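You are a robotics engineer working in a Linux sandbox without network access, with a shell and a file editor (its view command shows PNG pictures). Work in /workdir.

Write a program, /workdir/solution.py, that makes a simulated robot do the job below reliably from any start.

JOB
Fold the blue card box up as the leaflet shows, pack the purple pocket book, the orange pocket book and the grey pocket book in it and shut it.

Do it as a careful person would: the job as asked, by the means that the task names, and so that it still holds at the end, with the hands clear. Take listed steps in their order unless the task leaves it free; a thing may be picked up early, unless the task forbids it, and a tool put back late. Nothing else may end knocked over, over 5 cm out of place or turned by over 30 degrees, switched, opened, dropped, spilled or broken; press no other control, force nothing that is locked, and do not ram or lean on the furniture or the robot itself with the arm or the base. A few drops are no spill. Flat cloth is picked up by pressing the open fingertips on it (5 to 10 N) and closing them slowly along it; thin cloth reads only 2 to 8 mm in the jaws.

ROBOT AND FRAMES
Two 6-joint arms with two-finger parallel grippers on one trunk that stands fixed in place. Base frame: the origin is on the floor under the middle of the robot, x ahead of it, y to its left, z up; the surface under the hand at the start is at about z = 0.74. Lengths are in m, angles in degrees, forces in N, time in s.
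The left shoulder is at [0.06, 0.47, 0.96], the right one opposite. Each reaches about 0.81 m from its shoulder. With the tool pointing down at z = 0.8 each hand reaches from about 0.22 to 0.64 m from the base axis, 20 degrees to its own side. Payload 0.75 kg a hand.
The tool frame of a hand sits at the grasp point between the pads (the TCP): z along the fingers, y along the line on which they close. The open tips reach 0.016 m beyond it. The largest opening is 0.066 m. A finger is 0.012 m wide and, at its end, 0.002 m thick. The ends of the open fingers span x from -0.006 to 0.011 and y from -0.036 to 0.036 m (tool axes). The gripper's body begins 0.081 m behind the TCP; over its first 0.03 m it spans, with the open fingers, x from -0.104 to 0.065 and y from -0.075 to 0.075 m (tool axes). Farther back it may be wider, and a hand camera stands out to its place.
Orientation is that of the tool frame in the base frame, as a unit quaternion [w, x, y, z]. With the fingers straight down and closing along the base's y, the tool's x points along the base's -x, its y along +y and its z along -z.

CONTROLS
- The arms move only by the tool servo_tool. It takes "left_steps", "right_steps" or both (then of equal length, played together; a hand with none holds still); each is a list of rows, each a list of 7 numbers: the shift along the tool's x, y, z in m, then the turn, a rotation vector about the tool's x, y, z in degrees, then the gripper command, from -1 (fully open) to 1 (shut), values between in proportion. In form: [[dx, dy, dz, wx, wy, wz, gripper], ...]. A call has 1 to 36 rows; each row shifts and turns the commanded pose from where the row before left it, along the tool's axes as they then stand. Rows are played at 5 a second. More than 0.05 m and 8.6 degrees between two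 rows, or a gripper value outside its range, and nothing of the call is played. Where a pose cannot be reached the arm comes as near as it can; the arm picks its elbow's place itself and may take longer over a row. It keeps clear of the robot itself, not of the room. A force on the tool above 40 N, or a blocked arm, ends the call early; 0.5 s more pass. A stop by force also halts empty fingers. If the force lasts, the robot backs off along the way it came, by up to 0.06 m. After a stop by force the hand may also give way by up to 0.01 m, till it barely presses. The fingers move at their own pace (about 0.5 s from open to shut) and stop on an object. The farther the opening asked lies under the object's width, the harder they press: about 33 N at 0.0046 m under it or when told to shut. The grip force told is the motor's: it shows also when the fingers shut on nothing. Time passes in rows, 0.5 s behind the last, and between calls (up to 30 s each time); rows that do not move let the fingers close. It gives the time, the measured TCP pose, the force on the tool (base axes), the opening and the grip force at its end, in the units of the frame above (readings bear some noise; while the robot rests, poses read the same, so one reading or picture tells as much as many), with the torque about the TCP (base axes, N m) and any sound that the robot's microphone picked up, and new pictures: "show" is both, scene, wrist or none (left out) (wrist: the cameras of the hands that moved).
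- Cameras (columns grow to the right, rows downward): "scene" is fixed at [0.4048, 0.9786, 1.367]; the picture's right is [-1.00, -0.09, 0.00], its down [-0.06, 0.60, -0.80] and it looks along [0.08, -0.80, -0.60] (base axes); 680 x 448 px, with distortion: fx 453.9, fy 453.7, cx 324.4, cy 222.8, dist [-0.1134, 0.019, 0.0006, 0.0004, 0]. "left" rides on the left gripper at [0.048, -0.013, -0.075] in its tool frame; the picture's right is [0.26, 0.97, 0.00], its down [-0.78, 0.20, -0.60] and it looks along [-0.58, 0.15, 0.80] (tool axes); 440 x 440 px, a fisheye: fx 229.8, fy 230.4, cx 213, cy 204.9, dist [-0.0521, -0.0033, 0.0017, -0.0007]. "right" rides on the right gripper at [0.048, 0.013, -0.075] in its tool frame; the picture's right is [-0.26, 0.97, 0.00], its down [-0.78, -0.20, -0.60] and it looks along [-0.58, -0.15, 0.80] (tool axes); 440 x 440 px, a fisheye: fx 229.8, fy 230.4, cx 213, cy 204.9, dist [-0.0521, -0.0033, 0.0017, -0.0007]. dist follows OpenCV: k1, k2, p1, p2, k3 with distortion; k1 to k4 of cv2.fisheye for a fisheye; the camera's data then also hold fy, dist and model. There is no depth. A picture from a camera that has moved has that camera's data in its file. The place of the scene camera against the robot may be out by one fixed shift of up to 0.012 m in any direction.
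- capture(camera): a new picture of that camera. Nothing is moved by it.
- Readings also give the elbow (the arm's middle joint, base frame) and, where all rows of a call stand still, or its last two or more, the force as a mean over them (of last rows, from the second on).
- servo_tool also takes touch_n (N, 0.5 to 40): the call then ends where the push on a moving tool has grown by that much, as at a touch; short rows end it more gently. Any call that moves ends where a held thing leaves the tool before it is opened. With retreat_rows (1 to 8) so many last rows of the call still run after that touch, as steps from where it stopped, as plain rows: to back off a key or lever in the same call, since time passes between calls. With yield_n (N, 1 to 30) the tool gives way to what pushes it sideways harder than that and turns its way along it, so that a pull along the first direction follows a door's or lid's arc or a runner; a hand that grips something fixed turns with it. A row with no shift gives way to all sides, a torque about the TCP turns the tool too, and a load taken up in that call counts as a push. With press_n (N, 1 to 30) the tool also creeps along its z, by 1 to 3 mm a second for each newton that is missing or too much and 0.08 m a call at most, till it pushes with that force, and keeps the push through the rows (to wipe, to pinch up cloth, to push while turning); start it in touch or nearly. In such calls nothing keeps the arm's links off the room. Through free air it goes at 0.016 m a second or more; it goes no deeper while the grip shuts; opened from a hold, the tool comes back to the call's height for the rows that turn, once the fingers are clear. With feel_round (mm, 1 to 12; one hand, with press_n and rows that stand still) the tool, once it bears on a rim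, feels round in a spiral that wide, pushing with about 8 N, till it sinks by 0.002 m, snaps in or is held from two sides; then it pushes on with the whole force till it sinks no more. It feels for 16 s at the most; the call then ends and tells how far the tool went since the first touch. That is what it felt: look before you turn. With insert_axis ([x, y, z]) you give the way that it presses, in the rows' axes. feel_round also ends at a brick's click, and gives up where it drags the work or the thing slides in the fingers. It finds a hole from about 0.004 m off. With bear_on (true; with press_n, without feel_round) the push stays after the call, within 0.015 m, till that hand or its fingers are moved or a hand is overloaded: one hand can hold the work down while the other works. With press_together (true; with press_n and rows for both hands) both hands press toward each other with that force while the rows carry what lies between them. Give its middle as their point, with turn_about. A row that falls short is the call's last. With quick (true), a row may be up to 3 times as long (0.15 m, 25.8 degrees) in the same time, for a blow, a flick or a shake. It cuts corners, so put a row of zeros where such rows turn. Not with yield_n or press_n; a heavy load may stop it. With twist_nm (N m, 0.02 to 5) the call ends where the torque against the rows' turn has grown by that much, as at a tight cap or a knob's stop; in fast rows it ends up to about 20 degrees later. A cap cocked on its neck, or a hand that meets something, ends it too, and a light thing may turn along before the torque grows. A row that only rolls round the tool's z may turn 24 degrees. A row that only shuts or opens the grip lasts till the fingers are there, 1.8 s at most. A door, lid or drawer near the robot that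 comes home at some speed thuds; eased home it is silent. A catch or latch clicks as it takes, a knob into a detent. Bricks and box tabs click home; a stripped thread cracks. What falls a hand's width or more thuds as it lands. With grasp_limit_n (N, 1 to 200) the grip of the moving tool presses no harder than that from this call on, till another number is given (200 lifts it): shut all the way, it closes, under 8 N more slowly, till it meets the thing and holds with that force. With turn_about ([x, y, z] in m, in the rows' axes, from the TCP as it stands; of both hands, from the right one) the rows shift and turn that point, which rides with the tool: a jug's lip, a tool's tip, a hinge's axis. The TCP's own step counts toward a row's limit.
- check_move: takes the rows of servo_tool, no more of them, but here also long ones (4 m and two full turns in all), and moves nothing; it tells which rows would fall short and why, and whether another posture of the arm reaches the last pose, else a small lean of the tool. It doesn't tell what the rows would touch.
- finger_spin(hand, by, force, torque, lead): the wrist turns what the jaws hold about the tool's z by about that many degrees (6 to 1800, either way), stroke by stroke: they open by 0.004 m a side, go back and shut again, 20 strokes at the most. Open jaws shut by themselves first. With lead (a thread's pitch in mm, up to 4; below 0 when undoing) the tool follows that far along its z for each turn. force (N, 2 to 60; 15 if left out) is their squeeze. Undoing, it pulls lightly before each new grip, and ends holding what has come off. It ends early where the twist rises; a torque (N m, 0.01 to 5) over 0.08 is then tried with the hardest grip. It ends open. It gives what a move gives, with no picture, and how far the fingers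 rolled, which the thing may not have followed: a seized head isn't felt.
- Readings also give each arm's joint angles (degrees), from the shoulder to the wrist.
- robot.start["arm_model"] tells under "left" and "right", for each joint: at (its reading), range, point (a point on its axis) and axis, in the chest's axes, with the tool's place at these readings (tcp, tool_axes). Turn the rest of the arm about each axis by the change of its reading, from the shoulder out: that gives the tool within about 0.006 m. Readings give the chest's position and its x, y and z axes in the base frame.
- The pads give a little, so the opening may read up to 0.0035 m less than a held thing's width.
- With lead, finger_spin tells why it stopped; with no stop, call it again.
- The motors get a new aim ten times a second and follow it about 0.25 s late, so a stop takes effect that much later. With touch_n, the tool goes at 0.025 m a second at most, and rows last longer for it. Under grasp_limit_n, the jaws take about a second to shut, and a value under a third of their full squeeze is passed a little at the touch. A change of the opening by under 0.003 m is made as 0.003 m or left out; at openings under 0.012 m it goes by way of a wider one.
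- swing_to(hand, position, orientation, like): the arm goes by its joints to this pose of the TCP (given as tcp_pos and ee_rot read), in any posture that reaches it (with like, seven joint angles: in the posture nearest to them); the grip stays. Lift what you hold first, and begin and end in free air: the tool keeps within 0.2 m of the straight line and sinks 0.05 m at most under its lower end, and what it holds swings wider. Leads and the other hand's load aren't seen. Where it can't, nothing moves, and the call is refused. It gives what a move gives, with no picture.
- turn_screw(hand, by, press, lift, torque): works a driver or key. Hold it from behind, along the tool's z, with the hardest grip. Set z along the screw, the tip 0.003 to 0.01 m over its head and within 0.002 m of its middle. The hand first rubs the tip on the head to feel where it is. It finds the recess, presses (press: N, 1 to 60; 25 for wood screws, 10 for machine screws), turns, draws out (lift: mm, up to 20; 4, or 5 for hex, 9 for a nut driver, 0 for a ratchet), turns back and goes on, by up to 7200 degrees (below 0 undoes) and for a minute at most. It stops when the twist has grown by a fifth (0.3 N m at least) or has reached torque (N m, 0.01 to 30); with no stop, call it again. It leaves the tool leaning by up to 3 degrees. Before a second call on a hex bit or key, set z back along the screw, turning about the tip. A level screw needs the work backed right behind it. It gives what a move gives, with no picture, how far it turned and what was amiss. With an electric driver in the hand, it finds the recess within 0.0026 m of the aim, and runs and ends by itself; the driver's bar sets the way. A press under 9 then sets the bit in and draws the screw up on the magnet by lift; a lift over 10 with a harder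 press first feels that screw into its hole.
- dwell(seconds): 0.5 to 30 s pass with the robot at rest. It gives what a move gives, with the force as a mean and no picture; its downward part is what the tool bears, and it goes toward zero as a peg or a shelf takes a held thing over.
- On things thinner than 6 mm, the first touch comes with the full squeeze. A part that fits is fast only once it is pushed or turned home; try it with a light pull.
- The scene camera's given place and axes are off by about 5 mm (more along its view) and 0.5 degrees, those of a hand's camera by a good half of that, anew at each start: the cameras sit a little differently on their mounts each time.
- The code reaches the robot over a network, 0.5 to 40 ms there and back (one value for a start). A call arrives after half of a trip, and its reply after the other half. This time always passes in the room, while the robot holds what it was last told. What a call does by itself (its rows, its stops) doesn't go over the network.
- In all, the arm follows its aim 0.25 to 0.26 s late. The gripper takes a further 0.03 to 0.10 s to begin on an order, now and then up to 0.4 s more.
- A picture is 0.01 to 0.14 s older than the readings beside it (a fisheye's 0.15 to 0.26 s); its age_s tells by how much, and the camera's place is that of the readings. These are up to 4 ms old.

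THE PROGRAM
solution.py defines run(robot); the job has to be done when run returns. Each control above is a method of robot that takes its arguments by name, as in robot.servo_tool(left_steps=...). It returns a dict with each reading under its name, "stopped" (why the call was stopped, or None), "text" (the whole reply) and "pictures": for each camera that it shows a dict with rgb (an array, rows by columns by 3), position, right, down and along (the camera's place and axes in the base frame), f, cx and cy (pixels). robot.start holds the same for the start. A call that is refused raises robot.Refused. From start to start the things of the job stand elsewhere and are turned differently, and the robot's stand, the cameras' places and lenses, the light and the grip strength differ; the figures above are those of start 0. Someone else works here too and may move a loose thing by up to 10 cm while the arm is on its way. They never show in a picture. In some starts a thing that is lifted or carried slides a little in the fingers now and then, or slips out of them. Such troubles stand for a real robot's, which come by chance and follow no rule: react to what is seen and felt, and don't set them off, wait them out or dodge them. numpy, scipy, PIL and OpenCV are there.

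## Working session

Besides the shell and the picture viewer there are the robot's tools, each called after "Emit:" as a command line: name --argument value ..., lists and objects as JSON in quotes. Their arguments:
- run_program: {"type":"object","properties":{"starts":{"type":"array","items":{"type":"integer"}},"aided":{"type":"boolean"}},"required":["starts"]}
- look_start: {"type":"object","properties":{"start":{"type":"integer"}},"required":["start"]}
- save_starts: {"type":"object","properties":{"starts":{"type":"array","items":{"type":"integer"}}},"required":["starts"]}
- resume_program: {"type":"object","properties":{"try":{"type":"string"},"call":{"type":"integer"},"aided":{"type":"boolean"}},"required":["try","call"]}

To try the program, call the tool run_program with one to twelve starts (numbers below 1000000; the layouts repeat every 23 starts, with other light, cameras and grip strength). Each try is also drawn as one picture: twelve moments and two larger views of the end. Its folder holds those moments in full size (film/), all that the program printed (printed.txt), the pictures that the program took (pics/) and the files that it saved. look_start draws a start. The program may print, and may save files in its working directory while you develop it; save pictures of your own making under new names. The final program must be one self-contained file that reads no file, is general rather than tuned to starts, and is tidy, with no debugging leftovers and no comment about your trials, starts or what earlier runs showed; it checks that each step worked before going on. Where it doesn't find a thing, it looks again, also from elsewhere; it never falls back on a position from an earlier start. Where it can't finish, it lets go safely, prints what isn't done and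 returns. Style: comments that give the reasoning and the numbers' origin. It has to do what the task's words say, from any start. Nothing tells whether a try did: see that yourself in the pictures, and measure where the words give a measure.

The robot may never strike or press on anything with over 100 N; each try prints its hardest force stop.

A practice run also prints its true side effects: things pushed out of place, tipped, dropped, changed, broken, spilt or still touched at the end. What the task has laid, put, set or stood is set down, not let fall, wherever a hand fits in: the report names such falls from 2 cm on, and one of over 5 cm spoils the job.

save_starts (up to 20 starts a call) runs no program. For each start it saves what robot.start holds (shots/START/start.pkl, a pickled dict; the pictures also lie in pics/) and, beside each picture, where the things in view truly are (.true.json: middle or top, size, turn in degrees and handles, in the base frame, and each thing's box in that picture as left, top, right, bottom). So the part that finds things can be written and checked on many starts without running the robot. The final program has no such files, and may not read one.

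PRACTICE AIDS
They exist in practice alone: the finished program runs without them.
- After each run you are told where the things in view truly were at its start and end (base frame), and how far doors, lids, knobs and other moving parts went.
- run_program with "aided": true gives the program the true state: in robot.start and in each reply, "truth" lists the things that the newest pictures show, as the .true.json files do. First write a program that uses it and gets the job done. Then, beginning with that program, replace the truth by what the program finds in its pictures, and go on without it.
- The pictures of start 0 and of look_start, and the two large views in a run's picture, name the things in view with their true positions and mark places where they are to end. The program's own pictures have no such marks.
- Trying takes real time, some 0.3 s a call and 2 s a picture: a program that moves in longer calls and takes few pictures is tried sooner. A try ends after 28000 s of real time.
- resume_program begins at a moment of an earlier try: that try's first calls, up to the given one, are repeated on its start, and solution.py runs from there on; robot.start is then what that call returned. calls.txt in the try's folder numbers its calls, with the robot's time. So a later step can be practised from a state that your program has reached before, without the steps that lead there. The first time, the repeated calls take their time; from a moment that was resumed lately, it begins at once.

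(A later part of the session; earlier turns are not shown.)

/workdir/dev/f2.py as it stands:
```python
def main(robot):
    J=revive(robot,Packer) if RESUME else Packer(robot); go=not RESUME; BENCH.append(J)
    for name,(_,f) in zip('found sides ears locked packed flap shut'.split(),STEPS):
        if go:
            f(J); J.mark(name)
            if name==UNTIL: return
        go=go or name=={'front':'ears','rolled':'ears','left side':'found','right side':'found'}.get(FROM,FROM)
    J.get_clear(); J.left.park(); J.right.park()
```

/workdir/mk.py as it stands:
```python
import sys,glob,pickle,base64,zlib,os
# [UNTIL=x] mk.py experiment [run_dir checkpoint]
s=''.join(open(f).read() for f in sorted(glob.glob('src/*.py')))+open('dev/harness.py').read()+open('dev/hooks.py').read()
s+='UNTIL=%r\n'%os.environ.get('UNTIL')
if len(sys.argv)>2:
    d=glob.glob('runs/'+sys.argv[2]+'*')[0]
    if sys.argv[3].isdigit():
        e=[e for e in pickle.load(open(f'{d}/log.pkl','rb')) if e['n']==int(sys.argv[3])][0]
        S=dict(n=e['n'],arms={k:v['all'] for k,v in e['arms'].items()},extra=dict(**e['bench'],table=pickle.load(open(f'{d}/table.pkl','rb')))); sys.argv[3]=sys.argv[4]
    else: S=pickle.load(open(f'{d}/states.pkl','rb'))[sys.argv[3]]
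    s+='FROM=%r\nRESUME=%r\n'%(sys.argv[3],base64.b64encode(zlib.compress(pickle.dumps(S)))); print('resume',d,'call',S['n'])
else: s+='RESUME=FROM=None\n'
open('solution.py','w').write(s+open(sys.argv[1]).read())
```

```bash
cd /workdir && cat src/70_fold.py src/35_box.py
```

```text
# --------------------------------------------------------------------------------------- folding

def rest_angle(held):
    """Where a crease springs back to from the angle at which it was held for some seconds."""
    return 0.664 * (held - 14)


def leaning_in(point, heading, offset):
    """A pose of the right hand, leaning in low over the box's right side, its jaws one above the other.

    With a heading over 0 it comes more from the back. `offset` leads from the fingertip to the point."""
    return tool_at(point, rot_z(heading) @ rot_y(56) @ axes(-Z, -X), TIP + offset)


class Folder(Mover):
    """The folds, all made with the left hand."""

    @staticmethod
    def beyond_edge(crease, way, out, lift=0):
        """The pose with the outer fingertip on the table, `out` from a crease, and the other clear of the card."""
        return crease @ tool_at((out, 0, lift - CARD / 2), rot_y(5) @ axes(-Z, way * X), TIP + Y * way * WIDE / 2)

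    def meet_edge(self, crease, way, out):
        """Feel for the table well beyond a flat panel's edge, then draw the fingertip in until it nudges the blank.

        Returns the crease's frame as it then lies, and the height at which the table was felt."""
        self.approach(self.beyond_edge(crease, way, out + 7, 5), WIDE)
        self.play([(self.beyond_edge(crease, way, out + 7), None)], speed=1.5)
        self.play([(self.beyond_edge(crease, way, out + 7), None)], -4 * Z)
        floor = self.fingertips(way)[2]
        # A fingertip that bears on the table sticks to it.
        self.play([(self.beyond_edge(crease, way, out + 5, floor + 1), None)], speed=1)
        self.play([(self.beyond_edge(crease, way, out - 5, floor + 0.6), None)], -3 * crease[:3, 0], speed=2)
        return crease @ pose(p=(apply(inverse(crease), self.fingertips(way))[0] - out) * X), floor

    def stroke(self, name, goal, rim, farthest):
        """Bend a crease towards an angle: one finger holds the card down before it, the other takes
        the far edge of the panel `rim` and is rocked up over the first.

        The holding finger stays within `farthest` of the crease. Returns the angle reached, or 0 after a slip."""
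        arm, crease = self.use(self.left), self.box.crease(name)
        if name in SIDES:
            # A side that lies far from the shoulder is worked on near its closer end.
            away = apply(inverse(self.box.place @ crease), arm.shoulder)[1]
            crease = crease @ pose(p=np.sign(away) * np.clip(abs(away) - 430, 0, 40) * Y)
        out, _, height = apply(inverse(crease), self.box.edge(rim))
        height = max(height, 0)
        length, angle, flat = np.hypot(out, height), atan2(height, out), height < 6
        stand = WIDE - out if flat else np.clip(WIDE - 5 - max(0, out) - 1.5 * sin(angle), 5, farthest)

        def bend(tilt):
            return tilt + np.degrees(np.arcsin(min(1, (height + stand * sin(tilt)) / length)))

        def span(tilt, bent):
            return stand * cos(tilt) + length * cos(bent - tilt) - 2.5 * sin(tilt)

        def tool(way, tilt, opening, lift=0):
            # The holding fingertip rolls back a little as the hand rocks.
            return crease @ tool_at((-stand - 1.8 - 0.07 * max(tilt, 0), 0, 1.3 + lift), rot_y(-tilt) @ axes(-Z, way * X),
                                    TIP - Y * way * (opening / 2 + 1.8))

        top = 45 if angle < 42 else 35
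        while bend(top) > goal and top > 10:
            top -= 1
        # At the top the jaws close further, until the edge would meet the holding finger.
        goal = min(goal, top + 88 + np.degrees(np.arcsin(min(1, (stand * cos(top) - 2.5 * sin(top) - 1.3) / length))))
        closed = (stand * sin(goal) + 1.5 + 2.3 * cos(goal)) / sin(goal - top) if goal > top + 90 else span(top, goal)
        closed = max(closed, 12.5)
        pinch = max(span(top, bend(top)) - 12, closed, 30, stand * cos(top) + 12)
        way = self.reach(lambda w: [tool(w, 0, WIDE, 80), *[self.beyond_edge(crease, w, out + 7)] * int(flat),
                                    *(tool(w, t, WIDE) for t in np.linspace(0, top, 4)), tool(w, top, 20)],
                         pressed=apply(crease, [(0, 0, 0), (-stand, 0, 0)]))
        outward, first = crease[:3, 0], 0
        if flat:
            crease, floor = self.meet_edge(crease, way, out)
            self.rep("met %.1f" % floor, crease)
            # The hand rocks until the outer fingertip just leaves the table; then the other bears all the load.
            for low in (-2.6, -2, -1.5, -1, -0.5):
                self.play([(tool(way, low, WIDE), None)], -15 * Z, turn_speed=1.2)
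                if self.fingertips(way)[2] > floor + 0.1:
                    break
            # The jaws are told to close by so little that a holding finger which slips does not get to the crease.
            self.play([(tool(way, low, WIDE), 56)], -15 * Z - 2 * outward, rest=5, grasp_limit_n=5)
            o1 = arm.gap()
            stand = arm.gap() - out
            crease = crease @ pose(p=(arm.gap() - WIDE) * X)
            # Only friction lifts the edge. Rather than squeeze harder, the hand drags at the blank as
            # hard as the table lets it; and it goes slowly, so that the crease has time to give.
            first = 21
            self.play([(tool(way, 0, span(0, angle)), None)], -25 * Z - 3 * outward, turn_speed=1.2)
            self.play([(pose(p=-0.2 * min(t, 14) * outward) @ tool(way, t, span(t, bend(t))), None)
                       for t in (0, 0, 2, 4, 6, *np.linspace(8, first, 27))], -25 * Z - 6.5 * outward, grasp_limit_n=9)
            self.rep("%s %g o=%.1f O=%.1f" % (name, low, o1, span(first, bend(first))), crease)
            slipped = arm.gap() < 57.5
        else:
            self.approach(tool(way, 0, WIDE, 4), WIDE)
            self.play([(tool(way, 0, WIDE), None)], speed=1.5)
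            self.play([(tool(way, 0, WIDE), None)], -11 * Z)
            self.play([(tool(way, 0, max(span(0, angle), pinch)), pinch)], -11 * Z, rest=6, grasp_limit_n=5)
            self.play([(tool(way, 0, max(span(0, angle), pinch)), None)], -21 * Z)
            slipped = False
        if slipped:
            top, reached = first, 0
        else:
            press, reached = -21 * Z - 3 * outward, bend(top)
            tilts = np.linspace(first, top, 16 if angle < 42 else 8)
            self.play([(tool(way, t, max(span(t, bend(t)), pinch)), pinch) for t in tilts], press, grasp_limit_n=9 if flat else 6)
            free = arm.gap() < pinch + 2
            self.rep("%s top %d d=%.0f O=%.1f" % (name, top, stand, span(top, reached)), crease)
            if free and height > 15:
                reached = goal
                if pinch > closed + 3:
                    self.play([(tool(way, top, o), o) for o in np.arange(closed, pinch - 3, 4)[::-1]], press, rest=1, grasp_limit_n=15)
                    self.rep("closed g=%.0f end=%.1f" % (goal, closed), crease)
            elif free:
                # Card that was low still resists at the top, unless the finger has slipped off its edge.
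                reached = 0
            if reached:
                self.wait(6 if free else 3)
        openings = np.arange(WIDE, max(12, arm.gap() + 3), -6)[::-1]
        self.play([(tool(way, top, min(WIDE, arm.gap() + 4)), None)] + [(tool(way, top, min(WIDE, o + 6)), o) for o in openings], -12 * Z)
        self.play([(tool(way, t, WIDE), WIDE) for t in np.linspace(top, 0, 8)], -6 * Z, turn_speed=7)
        self.play([(tool(way, 0, WIDE, lift), None) for lift in (6, 70)], speed=20)
        return reached

    def fold(self, name, goal, least, rim=None, farthest=46):
        """Bend a crease stroke by stroke, over to `goal`, until it stays at `least` or beyond."""
        for _ in range(14):
            if self.box.angles[name] >= least:
                return
            reached = self.attempt(self.stroke, name, goal, rim or name, farthest)
            if reached:
                self.box.angles[name] = max(self.box.angles[name], rest_angle(reached))
            loose = {name: np.arange(0, self.box.angles[name] + 13 if reached else 121, 3)}
            if name.endswith("side") and reached and reached > 150:
                # Bent right over, a side presses its ears on the walls, which bends them back.
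                self.box.angles.update({ear: -32 for ear in PANELS if PANELS[ear][0] == name})
            # A low panel's angle shows best from straight above, a steep one's from over the box's middle.
            self.see(loose, apply(self.box.crease(name), X * (20 if self.box.angles[name] < 45 else -75)))
            if reached == goal:
                goal += np.clip(least + 2 - self.box.angles[name], 3, 8)
        if self.box.angles[name] < least - 4:
            raise Failed("the %s does not stay folded" % name)

    def fold_sides(self):
        """The nearer side comes first: once it stands, the blank can be turned by it."""
        for side in sorted(SIDES, key=lambda side: np.linalg.norm(apply(self.box.place, self.box.edge(side)) - self.left.shoulder)):
            self.fold(side, 163, 89)
            self.mark(side)

    def turn_ear(self, name, goal):
        """Take an ear by its faces and swing it in."""
        arm, (side, outward, crease, _) = self.use(self.left), PANELS[name]
        upward, start = PANELS[side][1], self.box.angles[name]

        def tool(way, angle, lift=0, ease=0, upright=90):
            # Meanwhile the side leans out, so that the ear's tip clears the card and the slots in it.
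            box = self.box.folded({side: upright - 6 * ease, name: angle})
            T = box.frame(name) @ tool_at(upward * (137 + lift) + outward * (crease + depth(name) - 17) + Z * CARD / 2, axes(-upward, way * Z))
            # The hand leans so as to press the side's far end on the table, against the box's turning along.
            pitch = np.cross(outward, Z) * (5 if "back" in name else 3) * ease
            return about(upward * 106.5 + outward * 64, rot(pitch)) @ T

        way = self.reach(lambda w: [tool(w, start, 60), *(tool(w, start + (goal - start) * u, 0, u ** 0.5) for u in np.linspace(0, 1, 7))])
        self.approach(tool(way, start, 22), 30)
        self.play([(tool(way, start), None)], speed=8)
        self.play([(tool(way, start), 0)], rest=2, grasp_limit_n=200)
        self.rep(name + " grip")
        if 1 < arm.gap() < 4:
            self.play([(tool(way, start + (goal - start) * u, 0, u ** 0.5), None) for u in np.linspace(0, 1, 26)[1:]])
            self.rep("turned")
            self.wait(5)
            self.box.angles[name] = rest_angle(goal)
            self.play([(tool(way, goal + (rest_angle(goal) - goal) * u, 0, 1 - u), None) for u in np.linspace(0, 1, 9)[1:]], turn_speed=8.4)
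            self.rep("back")
            # The side stays where it is left, so it is tipped in until the ear sits on the base and slips in the jaws.
            self.play([(tool(way, rest_angle(goal), upright=97), None)], turn_speed=2, rest=5)
            self.rep("in")
        self.let_go(arm)

    def fold_ear(self, name):
        side, outward = PANELS[name][:2]
        for _ in range(5):
            camera = self.see({side: np.arange(70, 101, 2), name: np.arange(-45, 100, 3)}, outward * 70 + PANELS[side][1] * 50)
            if self.box.angles[name] > 10:
                angle = find_cut_edge(camera, self.box, name, np.arange(10, 120))
                say(name, angle)
                self.box.angles[name] = angle or 45
                if self.box.angles[name] > 80:
                    return
            self.attempt(self.turn_ear, name, 151)
        raise Failed("the %s does not stay folded" % name)

    def fold_ears(self):
        for corner in ("right front", "right back", "left back", "left front"):
            self.fold_ear(corner + " ear")

    def raise_front(self):
        """Get the front wall to stay half up, with its top bent over."""
        for _ in range(8):
            if self.box.angles["front wall"] > 44:
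                return
            if self.box.angles["front wall"] < 15:
                # Only with its top out of the way do the jaws span the wall.
                self.fold("wall top", 143, 81, "inner wall", 36)
            reached = self.attempt(self.stroke, "front wall", 95, "front wall", 5)
            if reached:
                self.box.angles["front wall"] = rest_angle(reached)
            # A steeper wall with its top less bent has much the same outline, so only likely angles are tried.
            self.see({"front wall": np.arange(0, rest_angle(reached or 95) + 6, 3), "wall top": np.arange(0, 121, 3)}, (0, -20, 0))
        raise Failed("the front wall does not stay up")

    def hold(self, left, point, headings):
        """Hold the box still for a move of the left hand, and return the best way round for that.

        The right hand presses the back of a finger on the wall's top, at `point`."""
        holds = [leaning_in((*point, 49.8), heading, (0, -7.6, -14)) for heading in headings]
        options = [(way, hold) for way in (1, -1) for hold in holds if all(hands_apart(T, hold) > 18 for T in left(way))]
        way, hold = self.reach(lambda option: left(option[0]), options,
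                               lambda option: [up(-15) @ option[1], up(60) @ option[1]], [(95, point[1], 0)])
        arm = self.use(self.right)
        self.approach(up(9) @ hold, 0, arm)
        self.play([(hold, 0)], arm=arm, speed=3)
        # It also bears inwards, where the ears prop the wall.
        for share in (0.3, 0.6, 1):
            self.play([(pose(p=-1.5 * share * X) @ hold, 0)], -20 * share * Z, arm=arm)
        self.rep("hold", arm=arm)
        return way

    def roll(self):
        """Push the front wall upright with one finger, wrap its top over the ears with the other, and pinch it flat."""
        arm, start = self.left, self.box.angles["front wall"]
        # The wall pushes back with about 5 N, which would turn the box if it were far from the holding hand.
        x = 35

        def tool(way, outer, lean, opening):
            return tool_at((x, *outer), rot_x(lean) @ axes(-Z, way * Y), TIP - Y * way * opening / 2), opening

        def pushing(way, wall, off=0):
            return tool(way, (-65.5 - 48 * cos(wall) - off, 48 * sin(wall) - 9), 0, WIDE)

        def wrapping(way, bend):
            far = np.interp(bend, (110, 150), (39, 47))
            inner = vec(-57.2 + far * sin(bend) - 1.5 * cos(bend), 49 + far * cos(bend) + 1.5 * sin(bend))
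            outer = vec(-65, min(39, inner[1]))
            return tool(way, outer, atan2(*(inner - outer)[::-1]), np.linalg.norm(inner - outer))

        way = self.hold(lambda w: [up(80) @ pushing(w, start, 7)[0], pushing(w, start, 7)[0], wrapping(w, 53)[0], wrapping(w, 170)[0]],
                        (106.5, 25), (-25, -8, 10, 30, 50))
        self.approach(up(55) @ pushing(way, start, 7)[0], WIDE)
        self.play([pushing(way, start, 7)], speed=10)
        for share, walls in enumerate(np.linspace(start, 90, 9).reshape(3, 3), 1):
            self.play([pushing(way, wall) for wall in walls], 1.5 * share * Y, speed=4, grasp_limit_n=200)
        self.rep("push")
        if self.fingertips()[2] > 42.5:
            raise Stopped("the finger rode up on the front wall")
        press = 4.5 * Y - 2 * Z
        self.play([tool(way, (-65.5, 39), 42, WIDE)], press, turn_speed=3)
        self.rep("lean")
        # The jaws are quicker than the arm, so they follow it a row later.
        self.play([(tool(way, (-65.5, 39), 42, opening)[0], min(WIDE, opening + 3.5)) for opening in np.linspace(WIDE, 50, 6)], press)
        self.rep("over")
        if self.link.reply["left_grasp_force"] > 8:
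            raise Stopped("the finger caught on the inner wall's edge")
        for share, bends in enumerate(np.linspace(53, 152, 24).reshape(4, 6)):
            self.play([wrapping(way, bend) for bend in bends], press - 3 * share * Z, speed=5)
            self.rep("wrap")
        for _ in range(4):
            # At this opening the inner fingertip passes the inner wall's edge and comes down on the base.
            self.play([tool(way, (-65.5, 4.5), -3, 31.5)], press - 7 * Z, rest=1)
            rolled = self.pinch(way, x)
            if rolled:
                break
        if rolled:
            self.box.angles.update({name: 90 for name in PANELS if name.endswith(("side", "front ear", "front wall"))})
            self.box.angles.update({"wall top": 72, "inner wall": 106})
        self.let_go(arm)
        return rolled

    def pinch(self, way, x):
        """Pinch the inner wall against the outer one. Returns whether they now lie together.

        The tabs scrape over the base with about all the force that the jaws have. Rocking the hand
        makes the inner finger lift them a little."""
        def tool(height, lean, opening):
            return tool_at((x, -65.5, height), rot_x(lean) @ axes(-Z, way * Y), TIP - Y * way * opening / 2)

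        # The double wall reads 8.4 mm with the tabs over their slots, and 9.3 mm with them on the slots' edges.
        for n in range(6):
            gap = self.left.gap()
            T = tool(5.5, 2 * n - 3, gap - 5) if gap > 15 else tool(6 + n, 0, 9)
            self.play([(T, 0)], rest=3, grasp_limit_n=200)
            self.rep("shut")
            if self.left.gap() < 8.7:
                break
        together = 6 < self.left.gap() < 11.5
        # Its creases drive the inner wall down into the slots, once the jaws ease enough to let it slide.
        for squeeze in (200, 20, 14, 10, 7) if together else ():
            clicks = self.link.clicks
            self.play([(tool(5, 0, 8.3), 0)], -2 * Z, rest=6, grasp_limit_n=squeeze)
            self.rep("ease")
            if self.link.clicks > clicks:
                break
        return together

    def seat_tabs(self):
        """Pinch the double wall once more, over each tab."""
        arm = self.use(self.left)

        def tool(way, x, height):
            return tool_at((x, WALL_MIDDLE, height), axes(-Z, way * Y))

        way = self.reach(lambda w: [tool(w, x, height) for x in (-40, 40) for height in (90, 5)])
        for x in (-40, 40):
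            self.approach(tool(way, x, 62), 30)
            self.play([(tool(way, x, 5), None), (tool(way, x, 5), 14)], speed=8, rest=2)
            self.pinch(way, x)
            self.let_go(arm)

    def press_ridge(self):
        """Press the wall's top flat. Returns how high it then stands."""
        arm = self.use(self.left)

        def tool(way, height):
            return tool_at((0, WALL_MIDDLE + 3, height), axes(-Z, way * X))

        way = self.reach(lambda w: [tool(w, 100), tool(w, 50)], pressed=[(0, -64, 0)])
        self.approach(tool(way, 59), WIDE)
        self.play([(tool(way, 52), None)], speed=2)
        for force in (8, 16, 23):
            self.play([(tool(way, 51), None)], -force * Z, rest=2)
        self.rep("ridge")
        self.wait(2)
        height = apply(arm.pose(), TIP)[2] - TABLE
        self.play([(tool(way, lift), None) for lift in (57, 100)])
        return height

    def lock_front(self):
        """Roll the front wall over the ears, until its two tabs have clicked into their slots."""
        for attempt in range(4):
            clicks = self.link.clicks
            if self.box.angles["front wall"] < 80:
                self.raise_front()
                self.mark("front")
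                # A roll that fails leaves the sides leaning out, and then the wall would lever the ears inwards.
                for side in SIDES if attempt else ():
                    with suppress(Failed):
                        self.attempt(self.slide, [self.box.place] * 2, [side])
                self.attempt(self.roll)
                self.see({"front wall": np.arange(0, 91, 2)}, (0, 0, 0))
                self.mark("rolled")
            if self.box.angles["front wall"] > 80:
                if self.link.clicks < clicks + 2:
                    self.attempt(self.seat_tabs)
                height = self.attempt(self.press_ridge)
                self.box.angles.update({"wall top": 90, "inner wall": 90})
                self.see({"front wall": np.arange(30, 91, 2)}, (0, 0, 0))
                # With its tabs in the slots the wall is 51 mm high, and 2.5 mm more if they stand on the base.
                if self.box.angles["front wall"] > 80 and height and (height < 52 or self.link.clicks >= 2):
                    self.box.angles["front wall"], self.locked = 90, True
                    return
        raise Failed("the front wall does not lock")

    def fold_lid_edges(self):
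        """The wings must stay just beyond square to pass inside the side walls; the flap is bent further as it is tucked in."""
        for wing in ("left lid wing", "right lid wing"):
            self.fold(wing, 156, 88)
        self.fold("lid flap", 100, 52)


# ------------------------------------------------------------------------------- the box's model

def mirrored(half):
    return half + [(-x, y) for x, y in half[::-1]]


# Each panel of the flat blank: the panel it hangs on, the way out from its crease, the crease's
# distance from the box's middle, and its outline. All were measured in hand camera pictures.
PANELS = {
    "base": (None, None, 0, mirrored([(106.5, -64), (106.5, 64)])),
    "front wall": ("base", -Y, 64, mirrored([(106.2, -112.1), (106.2, -64)])),
    "wall top": ("front wall", -Y, 112.1, mirrored([(104.2, -118.9), (106.2, -112.1)])),
    "inner wall": ("wall top", -Y, 118.9, mirrored([(101, -165.3), (104.2, -118.9)])),
    "back wall": ("base", Y, 64, mirrored([(106.2, 64), (106.2, 112.1)])),
    "lid": ("back wall", Y, 112.1, mirrored([(102.2, 112.1), (102.2, 230)])),
    "lid flap": ("lid", Y, 230, mirrored([(96.3, 230), (86.3, 269.1)])),
}
for hand, sign in (("left", -1), ("right", 1)):
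    for part, parent, outward, crease, outline in (
            ("side", "base", sign * X, 106.5, [(106.5, -60.8), (154.8, -60.8), (154.8, 60.8), (106.5, 60.8)]),
            ("front ear", hand + " side", -Y, 60.8,
             [(109.8, -120.7), (143.5, -120.7), (153, -100), (153, -60.8), (109.8, -60.8)]),
            ("back ear", hand + " side", Y, 60.8, [(110, 60.8), (152.8, 60.8), (152.8, 95.3), (143.2, 116), (110, 116)]),
            ("lid wing", "lid", sign * X, 102, [(102, 117.5), (115, 122.4), (126.7, 134.7), (137.2, 151.8),
                                                (142, 164.5), (142, 207.8), (102, 222.8)])):
        PANELS[hand + " " + part] = (parent, outward, crease, [(sign * x, y) for x, y in outline[::sign]])
SIDES = ("left side", "right side")
WALL_MIDDLE = -60.7    # y of the middle of the double front wall, once it is rolled


def depth(name):
    """From a panel's crease to its far edge."""
    _, outward, crease, outline = PANELS[name]
    return (np.array(outline) @ outward[:2]).max() - crease


class Box:
    """Where the box lies and how far each crease is folded. All methods work in the box frame."""

    def __init__(self, place, angles=None):
        self.place = place
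        self.angles = {**dict.fromkeys(PANELS, 0.0), **(angles or {})}

    def folded(self, angles):
        """A copy with some creases at other angles."""
        return Box(self.place, {**self.angles, **angles})

    def frame(self, name):
        """Takes a panel's points from the flat blank to where they now are."""
        parent, outward, crease, _ = PANELS[name]
        if parent is None:
            return np.eye(4)
        fold = rot(vec(outward[1], -outward[0], 0) * self.angles[name])
        return self.frame(parent) @ about(outward * crease + Z * CARD / 2, fold)

    def crease(self, name):
        """A frame on a crease: x out along the unfolded panel, z out of the card's inner face.

        On a wing it lies opposite the straight part of the wing's edge."""
        parent, outward, crease, _ = PANELS[name]
        R = np.column_stack([outward, np.cross(Z, outward), Z])
        return self.frame(parent) @ pose(R, outward * crease + Z * CARD / 2 + Y * 186 * name.endswith("wing"))

    def edge(self, name):
        """A point on a panel's far edge."""
        _, outward, crease, _ = PANELS[name]
        return apply(self.frame(name), outward * (crease + depth(name)) + Z * CARD / 2)

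    def corners(self):
        """For each panel, the corners of both its faces."""
        return [apply(self.frame(name), [(x, y, z) for z in (0, CARD) for x, y in panel[3]])
                for name, panel in PANELS.items()]

    def rim(self):
        """Points along all the panels' edges."""
        return np.vstack([apply(self.frame(name), RIMS[name][0, ::4]) for name in PANELS] + self.corners())
```

```bash
cd /workdir && python3 mk.py dev/f2.py && cat dev/hooks.py | head -80; cat o.py
```

```text
def _check_box(self,box,agreement,n):
    T=tru(self.link)
    if 'box' not in T: say('see %.2f %d'%(agreement,n),{SHORT[k]:round(v) for k,v in box.angles.items() if v}); return
    t=true_box(self.link,Box(np.eye(4),box.angles)); d=inverse(t.place)@box.place
    say('see %.2f %d'%(agreement,n),'err',np.round(d[:2,3],1),'%.1f'%yaw_of(d),' '.join('%s%+.0f'%(SHORT[k].lower(),box.angles[k]-t.angles[k]) for k in SHORT if abs(box.angles[k]-t.angles[k])>1.5),angles(self.link))
def _check_book(self,c,B,score):
    T=true_book(self.link,c)
    say(c,'%.2f'%score,B[:2,3].round(),*(() if T is None else ('err',(B-T)[:2,3].round(),round((yaw_of(B)-yaw_of(T)+90)%180-90))))
def _rep(self,tag,C=np.eye(4),arm=None): rep(arm or self.left,self.box.place@C,tag)
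def _mark(self,name):
    d={k:v for k,v in self.__dict__.items() if k not in ('link','left','right','box','table')}
    checkpoint(name,self.link,d=d,box=dict(self.box.__dict__),table=dict(self.table.__dict__))
def _state(self):
    return pickle.loads(pickle.dumps(dict(d={k:v for k,v in self.__dict__.items() if k not in ('link','left','right','box','table')},box=self.box and dict(self.box.__dict__))))
Bench.state=_state
Bench.check_box=_check_box; Bench.check_book=_check_book; Bench.rep=_rep; Bench.mark=_mark
def revive(robot,cls):
    link,ex=restore(robot); J=cls.__new__(cls); J.__dict__.update(ex['d']); J.link=link; J.left=link.arms['left']; J.right=link.arms['right']
    J.box=Box(**ex['box']); J.table=Table.__new__(Table); J.table.__dict__.update(ex['table'])
    if 0: J.table.firm=hull(np.vstack([J.table.firm[:,0]]+[apply(B,BOOK_CORNERS)[:,:2] for B in J.books.values()]))
    return J
import sys,glob,re
# o.py [run glob|-] [from call] [regex]: compact log, only angles that changed
a=sys.argv[1:]+['']*3
d=sorted(glob.glob('/workdir/runs/*'))[-1] if a[0] in('','-') else glob.glob('/workdir/runs/'+a[0])[0]
last={};n=0;on=False;lb=''
for l in open(d+'/out.txt'):
    def f(m):
        k,v=m.group(1),float(m.group(2))
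        if abs(last.get(k,0)-v)<1: return ''
        last[k]=v; return '%s=%.0f '%(k,v)
    if l[0]=='#': on=int(l.split()[0][1:])>=int(a[1] or 0)
    if not on or not re.search(a[2],l) or re.match(r'\s+[~^]+$|.*checkpoint',l): continue
    if l[0]==' ' and 'File' not in l: continue
    l=re.sub(r'\b([A-Z]{2,3})=(-?[\d.]+) ',f,l.rstrip())
    l=re.sub(r'\s+',' ',l).replace('[ ','[').replace(' ]',']').replace('tilt 0','').replace('. ',' ').replace('.]',']').replace('File "solution.py", ','')
    l=re.sub(r', 0\.74[12]','',l).replace('[0.','[.').replace(', 0.',' .').replace('| box ','|').replace('tips ','').replace('open ','o')
    if '|' in l:
        h,b=l.rsplit('|',1); l=h+('' if b==lb else '|'+b); lb=b
    print(l[:200]); n+=1
    if n>70: print('...'); break
```

Emit:
run_program --starts '[0,8,11,12,19,21]' --aided true

```text
start 0: the program ran to its end; ended at 1856 s after 1061 calls; force stops 2, the hardest at 51 N; side effects: book box roll is still touched; picture: runs/086_start0/film.png
truly, at the start (base frame, m): blue card box middle [0.435, 0.379, 0.741], turned -69.0 degrees; purple pocket book middle [0.607, 0.123, 0.748], turned 177.0 degrees; blue card box inside top [0.437, 0.38, 0.743], turned -69.0 degrees; orange pocket book middle [0.441, 0.113, 0.748], turned -138.0 degrees; grey pocket book middle [0.369, -0.145, 0.748], turned 179.0 degrees; letter i block middle [0.288, -0.001, 0.752], turned -83.0 degrees; blue card box back wall middle [0.518, 0.411, 0.741], turned to -0.0 degrees (shut 90.0, open 0.0); blue card box front wall middle [0.353, 0.348, 0.741], turned to -0.0 degrees (shut 90.0, open 0.0); blue card box left side middle [0.388, 0.502, 0.741], turned to 0.0 degrees (shut 90.0, open 0.0); blue card box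 wall top middle [0.327, 0.338, 0.741], turned to -0.0 degrees (shut 90.0, open 0.0); blue card box left back ear middle [0.47, 0.533, 0.741], turned to 0.0 degrees (shut 90.0, open 0.0); blue card box right side middle [0.482, 0.257, 0.741], turned to 0.0 degrees (shut 90.0, open 0.0); blue card box inner wall middle [0.302, 0.329, 0.741], turned to -0.0 degrees (shut 90.0, open 0.0); blue card box left front ear middle [0.304, 0.469, 0.741], turned to -0.0 degrees (shut 90.0, open 0.0); blue card box lid middle [0.595, 0.441, 0.741], turned to -0.0 degrees (shut 90.0, open 0.0); blue card box right back ear middle [0.564, 0.289, 0.741], turned to 0.0 degrees (shut 90.0, open 0.0)
truly, at the end (base frame, m): blue card box inside top [0.337, -0.467, 0.903], turned -81.0 degrees; blue card box right side middle [0.344, -0.494, 1.008], turned to 90.1 degrees (shut 90.0, open 0.0); blue card box wall top middle [0.275, -0.426, 0.928], turned to 88.6 degrees (shut 90.0, open 0.0); blue card box lid flap middle [0.284, -0.431, 0.925], turned to 91.4 degrees (shut 90.0, open 0.0); blue card box inner wall middle [0.279, -0.447, 0.918], turned to 90.5 degrees (shut 90.0, open 0.0); blue card box front wall middle [0.272, -0.448, 0.918], turned to 89.4 degrees (shut 90.0, open 0.0); blue card box lid middle [0.344, -0.419, 0.926], turned to 86.2 degrees (shut 90.0, open 0.0); blue card box back wall middle [0.401, -0.446, 0.908], turned to 86.7 degrees (shut 90.0, open 0.0); blue card box left lid wing middle [0.332, -0.389, 0.827], turned to 88.4 degrees (shut 90.0, open 0.0); blue card box left side middle [0.328, -0.4, 0.818], turned to 91.2 degrees (shut 90.0, open 0.0); iron type frame middle [0.574, -0.314, 0.75], turned -92.0 degrees
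truly, parts that move: blue card box back wall turns from 90 (shut) to 0 (open) degrees: -0 at the start, -0.6 to 90.5 on the way, 86.7 at the end; blue card box front wall turns from 90 (shut) to 0 (open) degrees: -0 at the start, -0.1 to 90.3 on the way, 89.4 at the end; blue card box left side turns from 90 (shut) to 0 (open) degrees: 0 at the start, 0 to 157.6 on the way, 91.2 at the end; blue card box wall top turns from 90 (shut) to 0 (open) degrees: -0 at the start, -0 to 147.8 on the way, 88.6 at the end; blue card box left back ear turns from 90 (shut) to 0 (open) degrees: 0 at the start, -68 to 150.3 on the way, 86.9 at the end; blue card box right side turns from 90 (shut) to 0 (open) degrees: 0 at the start, 0 to 159.1 on the way, 90.1 at the end; blue card box inner wall turns from 90 (shut) to 0 (open) degrees: -0 at the start, -1.2 to 110 on the way, 90.5 at the end; blue card box left front ear turns from 90 (shut) to 0 (open) degrees: -0 at the start, -68.1 to 150.4 on the way, 89.6 at the end
EXC

start 8: the program ran to its end; ended at 1190 s after 698 calls; force stops 0; side effects: none; picture: runs/086_start8/film.png
truly, at the start (base frame, m): blue card box middle [0.47, 0.047, 0.741], turned 66.0 degrees; purple pocket book middle [0.59, -0.184, 0.748], turned 111.0 degrees; blue card box inside top [0.469, 0.047, 0.743], turned 66.0 degrees; orange pocket book middle [0.402, -0.191, 0.748], turned 105.0 degrees; grey pocket book middle [0.325, -0.317, 0.748], turned 49.0 degrees; letter i block middle [0.28, -0.232, 0.752], turned -81.0 degrees; blue card box lid middle [0.314, 0.117, 0.741], turned to -0.0 degrees (shut 90.0, open 0.0); blue card box left lid wing middle [0.262, 0.009, 0.741], turned to 0.0 degrees (shut 90.0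, open 0.0); blue card box lid flap middle [0.242, 0.149, 0.741], turned to 0.0 degrees (shut 90.0, open 0.0); letter r block middle [0.52, -0.383, 0.752], turned -89.0 degrees; blue card box back wall middle [0.39, 0.083, 0.741], turned to -0.0 degrees (shut 90.0, open 0.0); blue card box left back ear middle [0.337, -0.036, 0.741], turned to 0.0 degrees (shut 90.0, open 0.0); blue card box left front ear middle [0.499, -0.109, 0.741], turned to -0.0 degrees (shut 90.0, open 0.0); blue card box left side middle [0.417, -0.073, 0.741], turned to 0.0 degrees (shut 90.0, open 0.0); star block middle [0.59, -0.383, 0.752], turned -88.0 degrees; blue card box right lid wing middle [0.36, 0.227, 0.741], turned to 0.0 degrees (shut 90.0, open 0.0)
truly, at the end (base frame, m): blue card box middle [0.367, 0.13, 0.742], turned -151.0 degrees; purple pocket book middle [0.59, -0.184, 0.748], turned 111.0 degrees; blue card box inside top [0.368, 0.128, 0.743], turned -151.0 degrees; orange pocket book middle [0.453, -0.283, 0.748], turned 88.0 degrees; grey pocket book middle [0.325, -0.317, 0.748], turned 49.0 degrees; blue card box lid flap middle [0.488, -0.089, 0.742], turned to 0.1 degrees (shut 90.0, open 0.0); letter x block middle [0.66, -0.313, 0.752], turned -88.0 degrees; star block middle [0.59, -0.383, 0.752], turned -88.0 degrees; letter r block middle [0.52, -0.383, 0.752], turned -89.0 degrees; letter i block middle [0.66, -0.383, 0.752], turned -89.0 degrees; blue card box lid middle [0.45, -0.02, 0.742], turned to 0.1 degrees (shut 90.0, open 0.0); blue card box left lid wing middle [0.556, 0.036, 0.742], turned to 0.6 degrees (shut 90.0, open 0.0); blue card box right lid wing middle [0.347, -0.08, 0.742], turned to 0.8 degrees (shut 90.0, open 0.0); letter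 i block middle [0.28, -0.232, 0.752], turned -81.0 degrees; blue card box back wall middle [0.41, 0.053, 0.742], turned to -0.2 degrees (shut 90.0, open 0.0); blue card box left back ear middle [0.466, 0.114, 0.765], turned to 87.9 degrees (shut 90.0, open 0.0)
truly, parts that move: blue card box lid turns from 90 (shut) to 0 (open) degrees: -0 at the start, -0.1 to 0.4 on the way, 0.1 at the end; blue card box left lid wing turns from 90 (shut) to 0 (open) degrees: 0 at the start, 0 to 0.7 on the way, 0.6 at the end; blue card box lid flap turns from 90 (shut) to 0 (open) degrees: 0 at the start, 0 to 0.1 on the way, 0.1 at the end; blue card box back wall turns from 90 (shut) to 0 (open) degrees: -0 at the start, -0.8 to 2.2 on the way, -0.2 at the end; blue card box left back ear turns from 90 (shut) to 0 (open) degrees: 0 at the start, -71.4 to 151.9 on the way, 87.9 at the end; blue card box left front ear turns from 90 (shut) to 0 (open) degrees: -0 at the start, -71.4 to 152.1 on the way, 89.6 at the end; blue card box left side turns from 90 (shut) to 0 (open) degrees: 0 at the start, 0 to 158.7 on the way, 91.6 at the end; blue card box right lid wing turns from 90 (shut) to 0 (open) degrees: 0 at the start, 0 to 0.8 on the way, 0.8 at the end
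EXC

start 11: the program ran to its end; ended at 2124 s after 1258 calls; force stops 9, the hardest at 60 N; side effects: none; picture: runs/086_start11/film.png
truly, at the start (base frame, m): blue card box middle [0.353, 0.349, 0.741], turned -107.0 degrees; purple pocket book middle [0.349, 0.001, 0.748], turned -69.0 degrees; blue card box inside top [0.355, 0.348, 0.743], turned -107.0 degrees; orange pocket book middle [0.529, 0.073, 0.748], turned -164.0 degrees; grey pocket book middle [0.424, -0.194, 0.748], turned -90.0 degrees; letter i block middle [0.295, -0.07, 0.752], turned -75.0 degrees; blue card box right side middle [0.316, 0.223, 0.741], turned to 0.0 degrees (shut 90.0, open 0.0); blue card box right back ear middle [0.4, 0.199, 0.741], turned to 0.0 degrees (shut 90.0, open 0.0); blue card box right front ear middle [0.23, 0.249, 0.741], turned to -0.0 degrees (shut 90.0, open 0.0); blue card box front wall middle [0.269, 0.374, 0.741], turned to -0.0 degrees (shut 90.0, open 0.0); blue card box back wall middle [0.438, 0.323, 0.741], turned to -0.0 degrees (shut 90.0, open 0.0); blue card box right lid wing middle [0.486, 0.184, 0.741], turned to 0.0 degrees (shut 90.0, open 0.0); blue card box wall top middle [0.242, 0.382, 0.741], turned to -0.0 degrees (shut 90.0, open 0.0); blue card box inner wall middle [0.217, 0.389, 0.741], turned to -0.0 degrees (shut 90.0, open 0.0); blue card box left side middle [0.391, 0.474, 0.741], turned to 0.0 degrees (shut 90.0, open 0.0); blue card box left front ear middle [0.304, 0.499, 0.741], turned to -0.0 degrees (shut 90.0, open 0.0)
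truly, at the end (base frame, m): blue card box middle [0.273, 0.022, 0.741], turned -89.0 degrees; blue card box inside top [0.274, 0.022, 0.743], turned -89.0 degrees; blue card box lid middle [0.28, 0.022, 0.786], turned to 95.6 degrees (shut 90.0, open 0.0); blue card box back wall middle [0.338, 0.023, 0.766], turned to 87.5 degrees (shut 90.0, open 0.0); blue card box wall top middle [0.212, 0.021, 0.789], turned to 95.0 degrees (shut 90.0, open 0.0); blue card box lid flap middle [0.22, 0.021, 0.763], turned to 83.8 degrees (shut 90.0, open 0.0); blue card box inner wall middle [0.215, 0.021, 0.765], turned to 84.3 degrees (shut 90.0, open 0.0); blue card box front wall middle [0.208, 0.02, 0.766], turned to 89.4 degrees (shut 90.0, open 0.0); blue card box right lid wing middle [0.28, -0.08, 0.768], turned to 88.3 degrees (shut 90.0, open 0.0); blue card box left side middle [0.27, 0.128, 0.766], turned to 90.7 degrees (shut 90.0, open 0.0); blue card box right side middle [0.275, -0.085, 0.766], turned to 89.8 degrees (shut 90.0, open 0.0); letter i block middle [0.299, -0.094, 0.752], turned -89.0 degrees; letter r block middle [0.548, -0.196, 0.752], turned -83.0 degrees; star block middle [0.618, -0.189, 0.752], turned -82.0 degrees; letter x block middle [0.681, -0.113, 0.752], turned -82.0 degrees
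truly, parts that move: blue card box right side turns from 90 (shut) to 0 (open) degrees: 0 at the start, 0 to 158.2 on the way, 89.8 at the end; blue card box right back ear turns from 90 (shut) to 0 (open) degrees: 0 at the start, -69.7 to 150.5 on the way, 89.4 at the end; blue card box right front ear turns from 90 (shut) to 0 (open) degrees: -0 at the start, -69.8 to 150.9 on the way, 89.6 at the end; blue card box front wall turns from 90 (shut) to 0 (open) degrees: -0 at the start, -0.1 to 90 on the way, 89.4 at the end; blue card box back wall turns from 90 (shut) to 0 (open) degrees: -0 at the start, -0.6 to 90.5 on the way, 87.5 at the end; blue card box right lid wing turns from 90 (shut) to 0 (open) degrees: 0 at the start, 0 to 155 on the way, 88.3 at the end; blue card box wall top turns from 90 (shut) to 0 (open) degrees: -0 at the start, -0 to 143 on the way, 95 at the end; blue card box inner wall turns from 90 (shut) to 0 (open) degrees: -0 at the start, -1.4 to 109.3 on the way, 84.3 at the end
EXC

start 12: the program ran to its end; ended at 823 s after 446 calls; force stops 0; side effects: none; picture: runs/086_start12/film.png
truly, at the start (base frame, m): blue card box middle [0.349, 0.143, 0.741], turned -82.0 degrees; purple pocket book middle [0.408, -0.211, 0.748], turned 55.0 degrees; blue card box inside top [0.351, 0.144, 0.743], turned -82.0 degrees; orange pocket book middle [0.516, -0.07, 0.748], turned 139.0 degrees; grey pocket book middle [0.327, -0.466, 0.748], turned -54.0 degrees; letter i block middle [0.278, -0.211, 0.752], turned -85.0 degrees; blue card box right side middle [0.367, 0.014, 0.741], turned to 0.0 degrees (shut 90.0, open 0.0); blue card box front wall middle [0.261, 0.131, 0.741], turned to -0.0 degrees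 (shut 90.0, open 0.0); blue card box right front ear middle [0.278, 0.002, 0.741], turned to -0.0 degrees (shut 90.0, open 0.0); blue card box wall top middle [0.234, 0.128, 0.741], turned to -0.0 degrees (shut 90.0, open 0.0); blue card box back wall middle [0.436, 0.155, 0.741], turned to -0.0 degrees (shut 90.0, open 0.0); letter r block middle [0.508, -0.375, 0.752], turned -93.0 degrees; blue card box inner wall middle [0.208, 0.124, 0.741], turned to -0.0 degrees (shut 90.0, open 0.0); blue card box right back ear middle [0.453, 0.026, 0.741], turned to 0.0 degrees (shut 90.0, open 0.0); blue card box left side middle [0.331, 0.273, 0.741], turned to 0.0 degrees (shut 90.0, open 0.0); blue card box left front ear middle [0.242, 0.261, 0.741], turned to -0.0 degrees (shut 90.0, open 0.0)
truly, at the end (base frame, m): blue card box middle [0.416, 0.155, 0.742], turned -51.0 degrees; purple pocket book middle [0.408, -0.211, 0.748], turned 55.0 degrees; blue card box inside top [0.417, 0.156, 0.743], turned -51.0 degrees; orange pocket book middle [0.516, -0.07, 0.748], turned 139.0 degrees; grey pocket book middle [0.327, -0.466, 0.748], turned -54.0 degrees; blue card box inner wall middle [0.356, 0.107, 0.801], turned to 0.9 degrees (shut 90.0, open 0.0); blue card box wall top middle [0.343, 0.096, 0.78], turned to 81.1 degrees (shut 90.0, open 0.0); blue card box front wall middle [0.353, 0.104, 0.76], turned to 48.2 degrees (shut 90.0, open 0.0); blue card box right front ear middle [0.416, 0.056, 0.765], turned to 88.5 degrees (shut 90.0, open 0.0); blue card box left front ear middle [0.32, 0.176, 0.765], turned to 88.4 degrees (shut 90.0, open 0.0); blue card box right side middle [0.482, 0.072, 0.766], turned to 91.9 degrees (shut 90.0, open 0.0); blue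 card box right back ear middle [0.513, 0.131, 0.765], turned to 88.8 degrees (shut 90.0, open 0.0); blue card box left side middle [0.35, 0.237, 0.766], turned to 91.7 degrees (shut 90.0, open 0.0); blue card box left back ear middle [0.415, 0.255, 0.765], turned to 87.3 degrees (shut 90.0, open 0.0); blue card box back wall middle [0.485, 0.21, 0.742], turned to -0.0 degrees (shut 90.0, open 0.0); blue card box lid middle [0.55, 0.261, 0.742], turned to 0.0 degrees (shut 90.0, open 0.0)
truly, parts that move: blue card box right side turns from 90 (shut) to 0 (open) degrees: 0 at the start, 0 to 159.6 on the way, 91.9 at the end; blue card box front wall turns from 90 (shut) to 0 (open) degrees: -0 at the start, -0.1 to 86.1 on the way, 48.2 at the end; blue card box right front ear turns from 90 (shut) to 0 (open) degrees: -0 at the start, -74.3 to 151.7 on the way, 88.5 at the end; blue card box wall top turns from 90 (shut) to 0 (open) degrees: -0 at the start, -0 to 138.9 on the way, 81.1 at the end; blue card box back wall turns from 90 (shut) to 0 (open) degrees: -0 at the start, -0.6 to 1.2 on the way, -0 at the end; blue card box inner wall turns from 90 (shut) to 0 (open) degrees: -0 at the start, -0.8 to 14.6 on the way, 0.9 at the end; blue card box right back ear turns from 90 (shut) to 0 (open) degrees: 0 at the start, -74.3 to 153.1 on the way, 88.8 at the end; blue card box left side turns from 90 (shut) to 0 (open) degrees: 0 at the start, 0 to 158 on the way, 91.7 at the end
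EXC

start 19: the program ran to its end; ended at 1963 s after 1158 calls; force stops 1, the hardest at 56 N; side effects: book box front is still touched; book box roll is still touched; pocket book orange does not stay where it was left; pocket book grey does not stay where it was left; picture: runs/086_start19/film.png
truly, at the start (base frame, m): blue card box middle [0.387, 0.118, 0.741], turned -48.0 degrees; purple pocket book middle [0.559, -0.207, 0.748], turned -47.0 degrees; blue card box inside top [0.389, 0.119, 0.743], turned -48.0 degrees; orange pocket book middle [0.555, -0.081, 0.748], turned -122.0 degrees; grey pocket book middle [0.438, -0.147, 0.748], turned -170.0 degrees; letter i block middle [0.324, -0.253, 0.752], turned -74.0 degrees; blue card box front wall middle [0.322, 0.059, 0.741], turned to -0.0 degrees (shut 90.0, open 0.0); blue card box wall top middle [0.301, 0.041, 0.741], turned to -0.0 degrees (shut 90.0, open 0.0); blue card box right front ear middle [0.407, -0.039, 0.741], turned to -0.0 degrees (shut 90.0, open 0.0); blue card box inner wall middle [0.281, 0.023, 0.741], turned to -0.0 degrees (shut 90.0, open 0.0); blue card box left front ear middle [0.233, 0.155, 0.741], turned to -0.0 degrees (shut 90.0, open 0.0); blue card box left side middle [0.3, 0.215, 0.741], turned to 0.0 degrees (shut 90.0, open 0.0); blue card box back wall middle [0.453, 0.177, 0.741], turned to -0.0 degrees (shut 90.0, open 0.0); blue card box right side middle [0.475, 0.021, 0.741], turned to 0.0 degrees (shut 90.0, open 0.0); blue card box left back ear middle [0.365, 0.274, 0.741], turned to 0.0 degrees (shut 90.0, open 0.0); blue card box right back ear middle [0.54, 0.079, 0.741], turned to 0.0 degrees (shut 90.0, open 0.0)
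truly, at the end (base frame, m): blue card box middle [0.304, -0.481, 0.887], turned -63.0 degrees; blue card box right side middle [0.335, -0.508, 0.988], turned to 89.8 degrees (shut 90.0, open 0.0); blue card box wall top middle [0.261, -0.429, 0.926], turned to 76.1 degrees (shut 90.0, open 0.0); blue card box front wall middle [0.251, -0.45, 0.918], turned to 89.6 degrees (shut 90.0, open 0.0); blue card box lid middle [0.324, -0.44, 0.903], turned to 93.0 degrees (shut 90.0, open 0.0); blue card box left side middle [0.286, -0.411, 0.805], turned to 91.0 degrees (shut 90.0, open 0.0); letter i block middle [0.324, -0.253, 0.752], turned -74.0 degrees; letter r block middle [0.58, -0.374, 0.752], turned -82.0 degrees
truly, parts that move: blue card box front wall turns from 90 (shut) to 0 (open) degrees: -0 at the start, -0.1 to 90 on the way, 89.6 at the end; blue card box wall top turns from 90 (shut) to 0 (open) degrees: -0 at the start, -0 to 142.2 on the way, 76.1 at the end; blue card box right front ear turns from 90 (shut) to 0 (open) degrees: -0 at the start, -70.8 to 150.9 on the way, 89.6 at the end; blue card box inner wall turns from 90 (shut) to 0 (open) degrees: -0 at the start, -1.2 to 110 on the way, 102.8 at the end; blue card box left front ear turns from 90 (shut) to 0 (open) degrees: -0 at the start, -67.2 to 149.5 on the way, 89.6 at the end; blue card box left side turns from 90 (shut) to 0 (open) degrees: 0 at the start, -0.1 to 157.3 on the way, 91 at the end; blue card box back wall turns from 90 (shut) to 0 (open) degrees: -0 at the start, -0.6 to 90.5 on the way, 87.3 at the end; blue card box right side turns from 90 (shut) to 0 (open) degrees: 0 at the start, 0 to 158.6 on the way, 89.8 at the end
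EXC

start 21: the program ran to its end; ended at 1732 s after 998 calls; force stops 0; side effects: book box roll is still touched; picture: runs/086_start21/film.png
truly, at the start (base frame, m): blue card box middle [0.499, 0.335, 0.741], turned 107.0 degrees; purple pocket book middle [0.458, -0.039, 0.748], turned 88.0 degrees; blue card box inside top [0.497, 0.335, 0.743], turned 107.0 degrees; orange pocket book middle [0.578, 0.107, 0.748], turned 177.0 degrees; grey pocket book middle [0.358, -0.144, 0.748], turned 144.0 degrees; blue card box back wall middle [0.414, 0.31, 0.741], turned to -0.0 degrees (shut 90.0, open 0.0); blue card box right back ear middle [0.377, 0.435, 0.741], turned to 0.0 degrees (shut 90.0, open 0.0); blue card box lid middle [0.335, 0.286, 0.741], turned to 0.0 degrees (shut 90.0, open 0.0); blue card box right side middle [0.461, 0.46, 0.741], turned to 0.0 degrees (shut 90.0, open 0.0); blue card box front wall middle [0.583, 0.361, 0.741], turned to -0.0 degrees (shut 90.0, open 0.0); blue card box right lid wing middle [0.297, 0.399, 0.741], turned to 0.0 degrees (shut 90.0, open 0.0); blue card box left back ear middle [0.452, 0.185, 0.741], turned to 0.0 degrees (shut 90.0, open 0.0); blue card box left side middle [0.536, 0.21, 0.741], turned to 0.0 degrees (shut 90.0, open 0.0); blue card box wall top middle [0.609, 0.369, 0.741], turned to -0.0 degrees (shut 90.0, open 0.0); blue card box right front ear middle [0.547, 0.486, 0.741], turned to -0.0 degrees (shut 90.0, open 0.0); blue card box left lid wing middle [0.367, 0.17, 0.741], turned to 0.0 degrees (shut 90.0, open 0.0)
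truly, at the end (base frame, m): blue card box right side middle [0.329, -0.507, 1.006], turned to 90.9 degrees (shut 90.0, open 0.0); blue card box right lid wing middle [0.333, -0.501, 1.004], turned to 91.7 degrees (shut 90.0, open 0.0); blue card box wall top middle [0.264, -0.437, 0.926], turned to 87.5 degrees (shut 90.0, open 0.0); blue card box lid flap middle [0.27, -0.456, 0.916], turned to 86.4 degrees (shut 90.0, open 0.0); blue card box front wall middle [0.259, -0.458, 0.916], turned to 89.4 degrees (shut 90.0, open 0.0); blue card box lid middle [0.332, -0.441, 0.92], turned to 93.2 degrees (shut 90.0, open 0.0); blue card box back wall middle [0.388, -0.464, 0.905], turned to 87.4 degrees (shut 90.0, open 0.0); blue card box left side middle [0.317, -0.415, 0.815], turned to 90.5 degrees (shut 90.0, open 0.0); iron type frame middle [0.546, -0.305, 0.75], turned -97.0 degrees
truly, parts that move: blue card box back wall turns from 90 (shut) to 0 (open) degrees: -0 at the start, -0.7 to 90.5 on the way, 87.4 at the end; blue card box right back ear turns from 90 (shut) to 0 (open) degrees: 0 at the start, -63.2 to 151.1 on the way, 89.5 at the end; blue card box lid turns from 90 (shut) to 0 (open) degrees: 0 at the start, 0 to 93.5 on the way, 93.2 at the end; blue card box right side turns from 90 (shut) to 0 (open) degrees: 0 at the start, 0 to 156.2 on the way, 90.9 at the end; blue card box front wall turns from 90 (shut) to 0 (open) degrees: -0 at the start, -0.1 to 90.5 on the way, 89.4 at the end; blue card box right lid wing turns from 90 (shut) to 0 (open) degrees: 0 at the start, 0 to 159.5 on the way, 91.7 at the end; blue card box left back ear turns from 90 (shut) to 0 (open) degrees: 0 at the start, -70.3 to 152.2 on the way, 88.1 at the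 end; blue card box left side turns from 90 (shut) to 0 (open) degrees: 0 at the start, 0 to 158.4 on the way, 90.5 at the end
EXC
```

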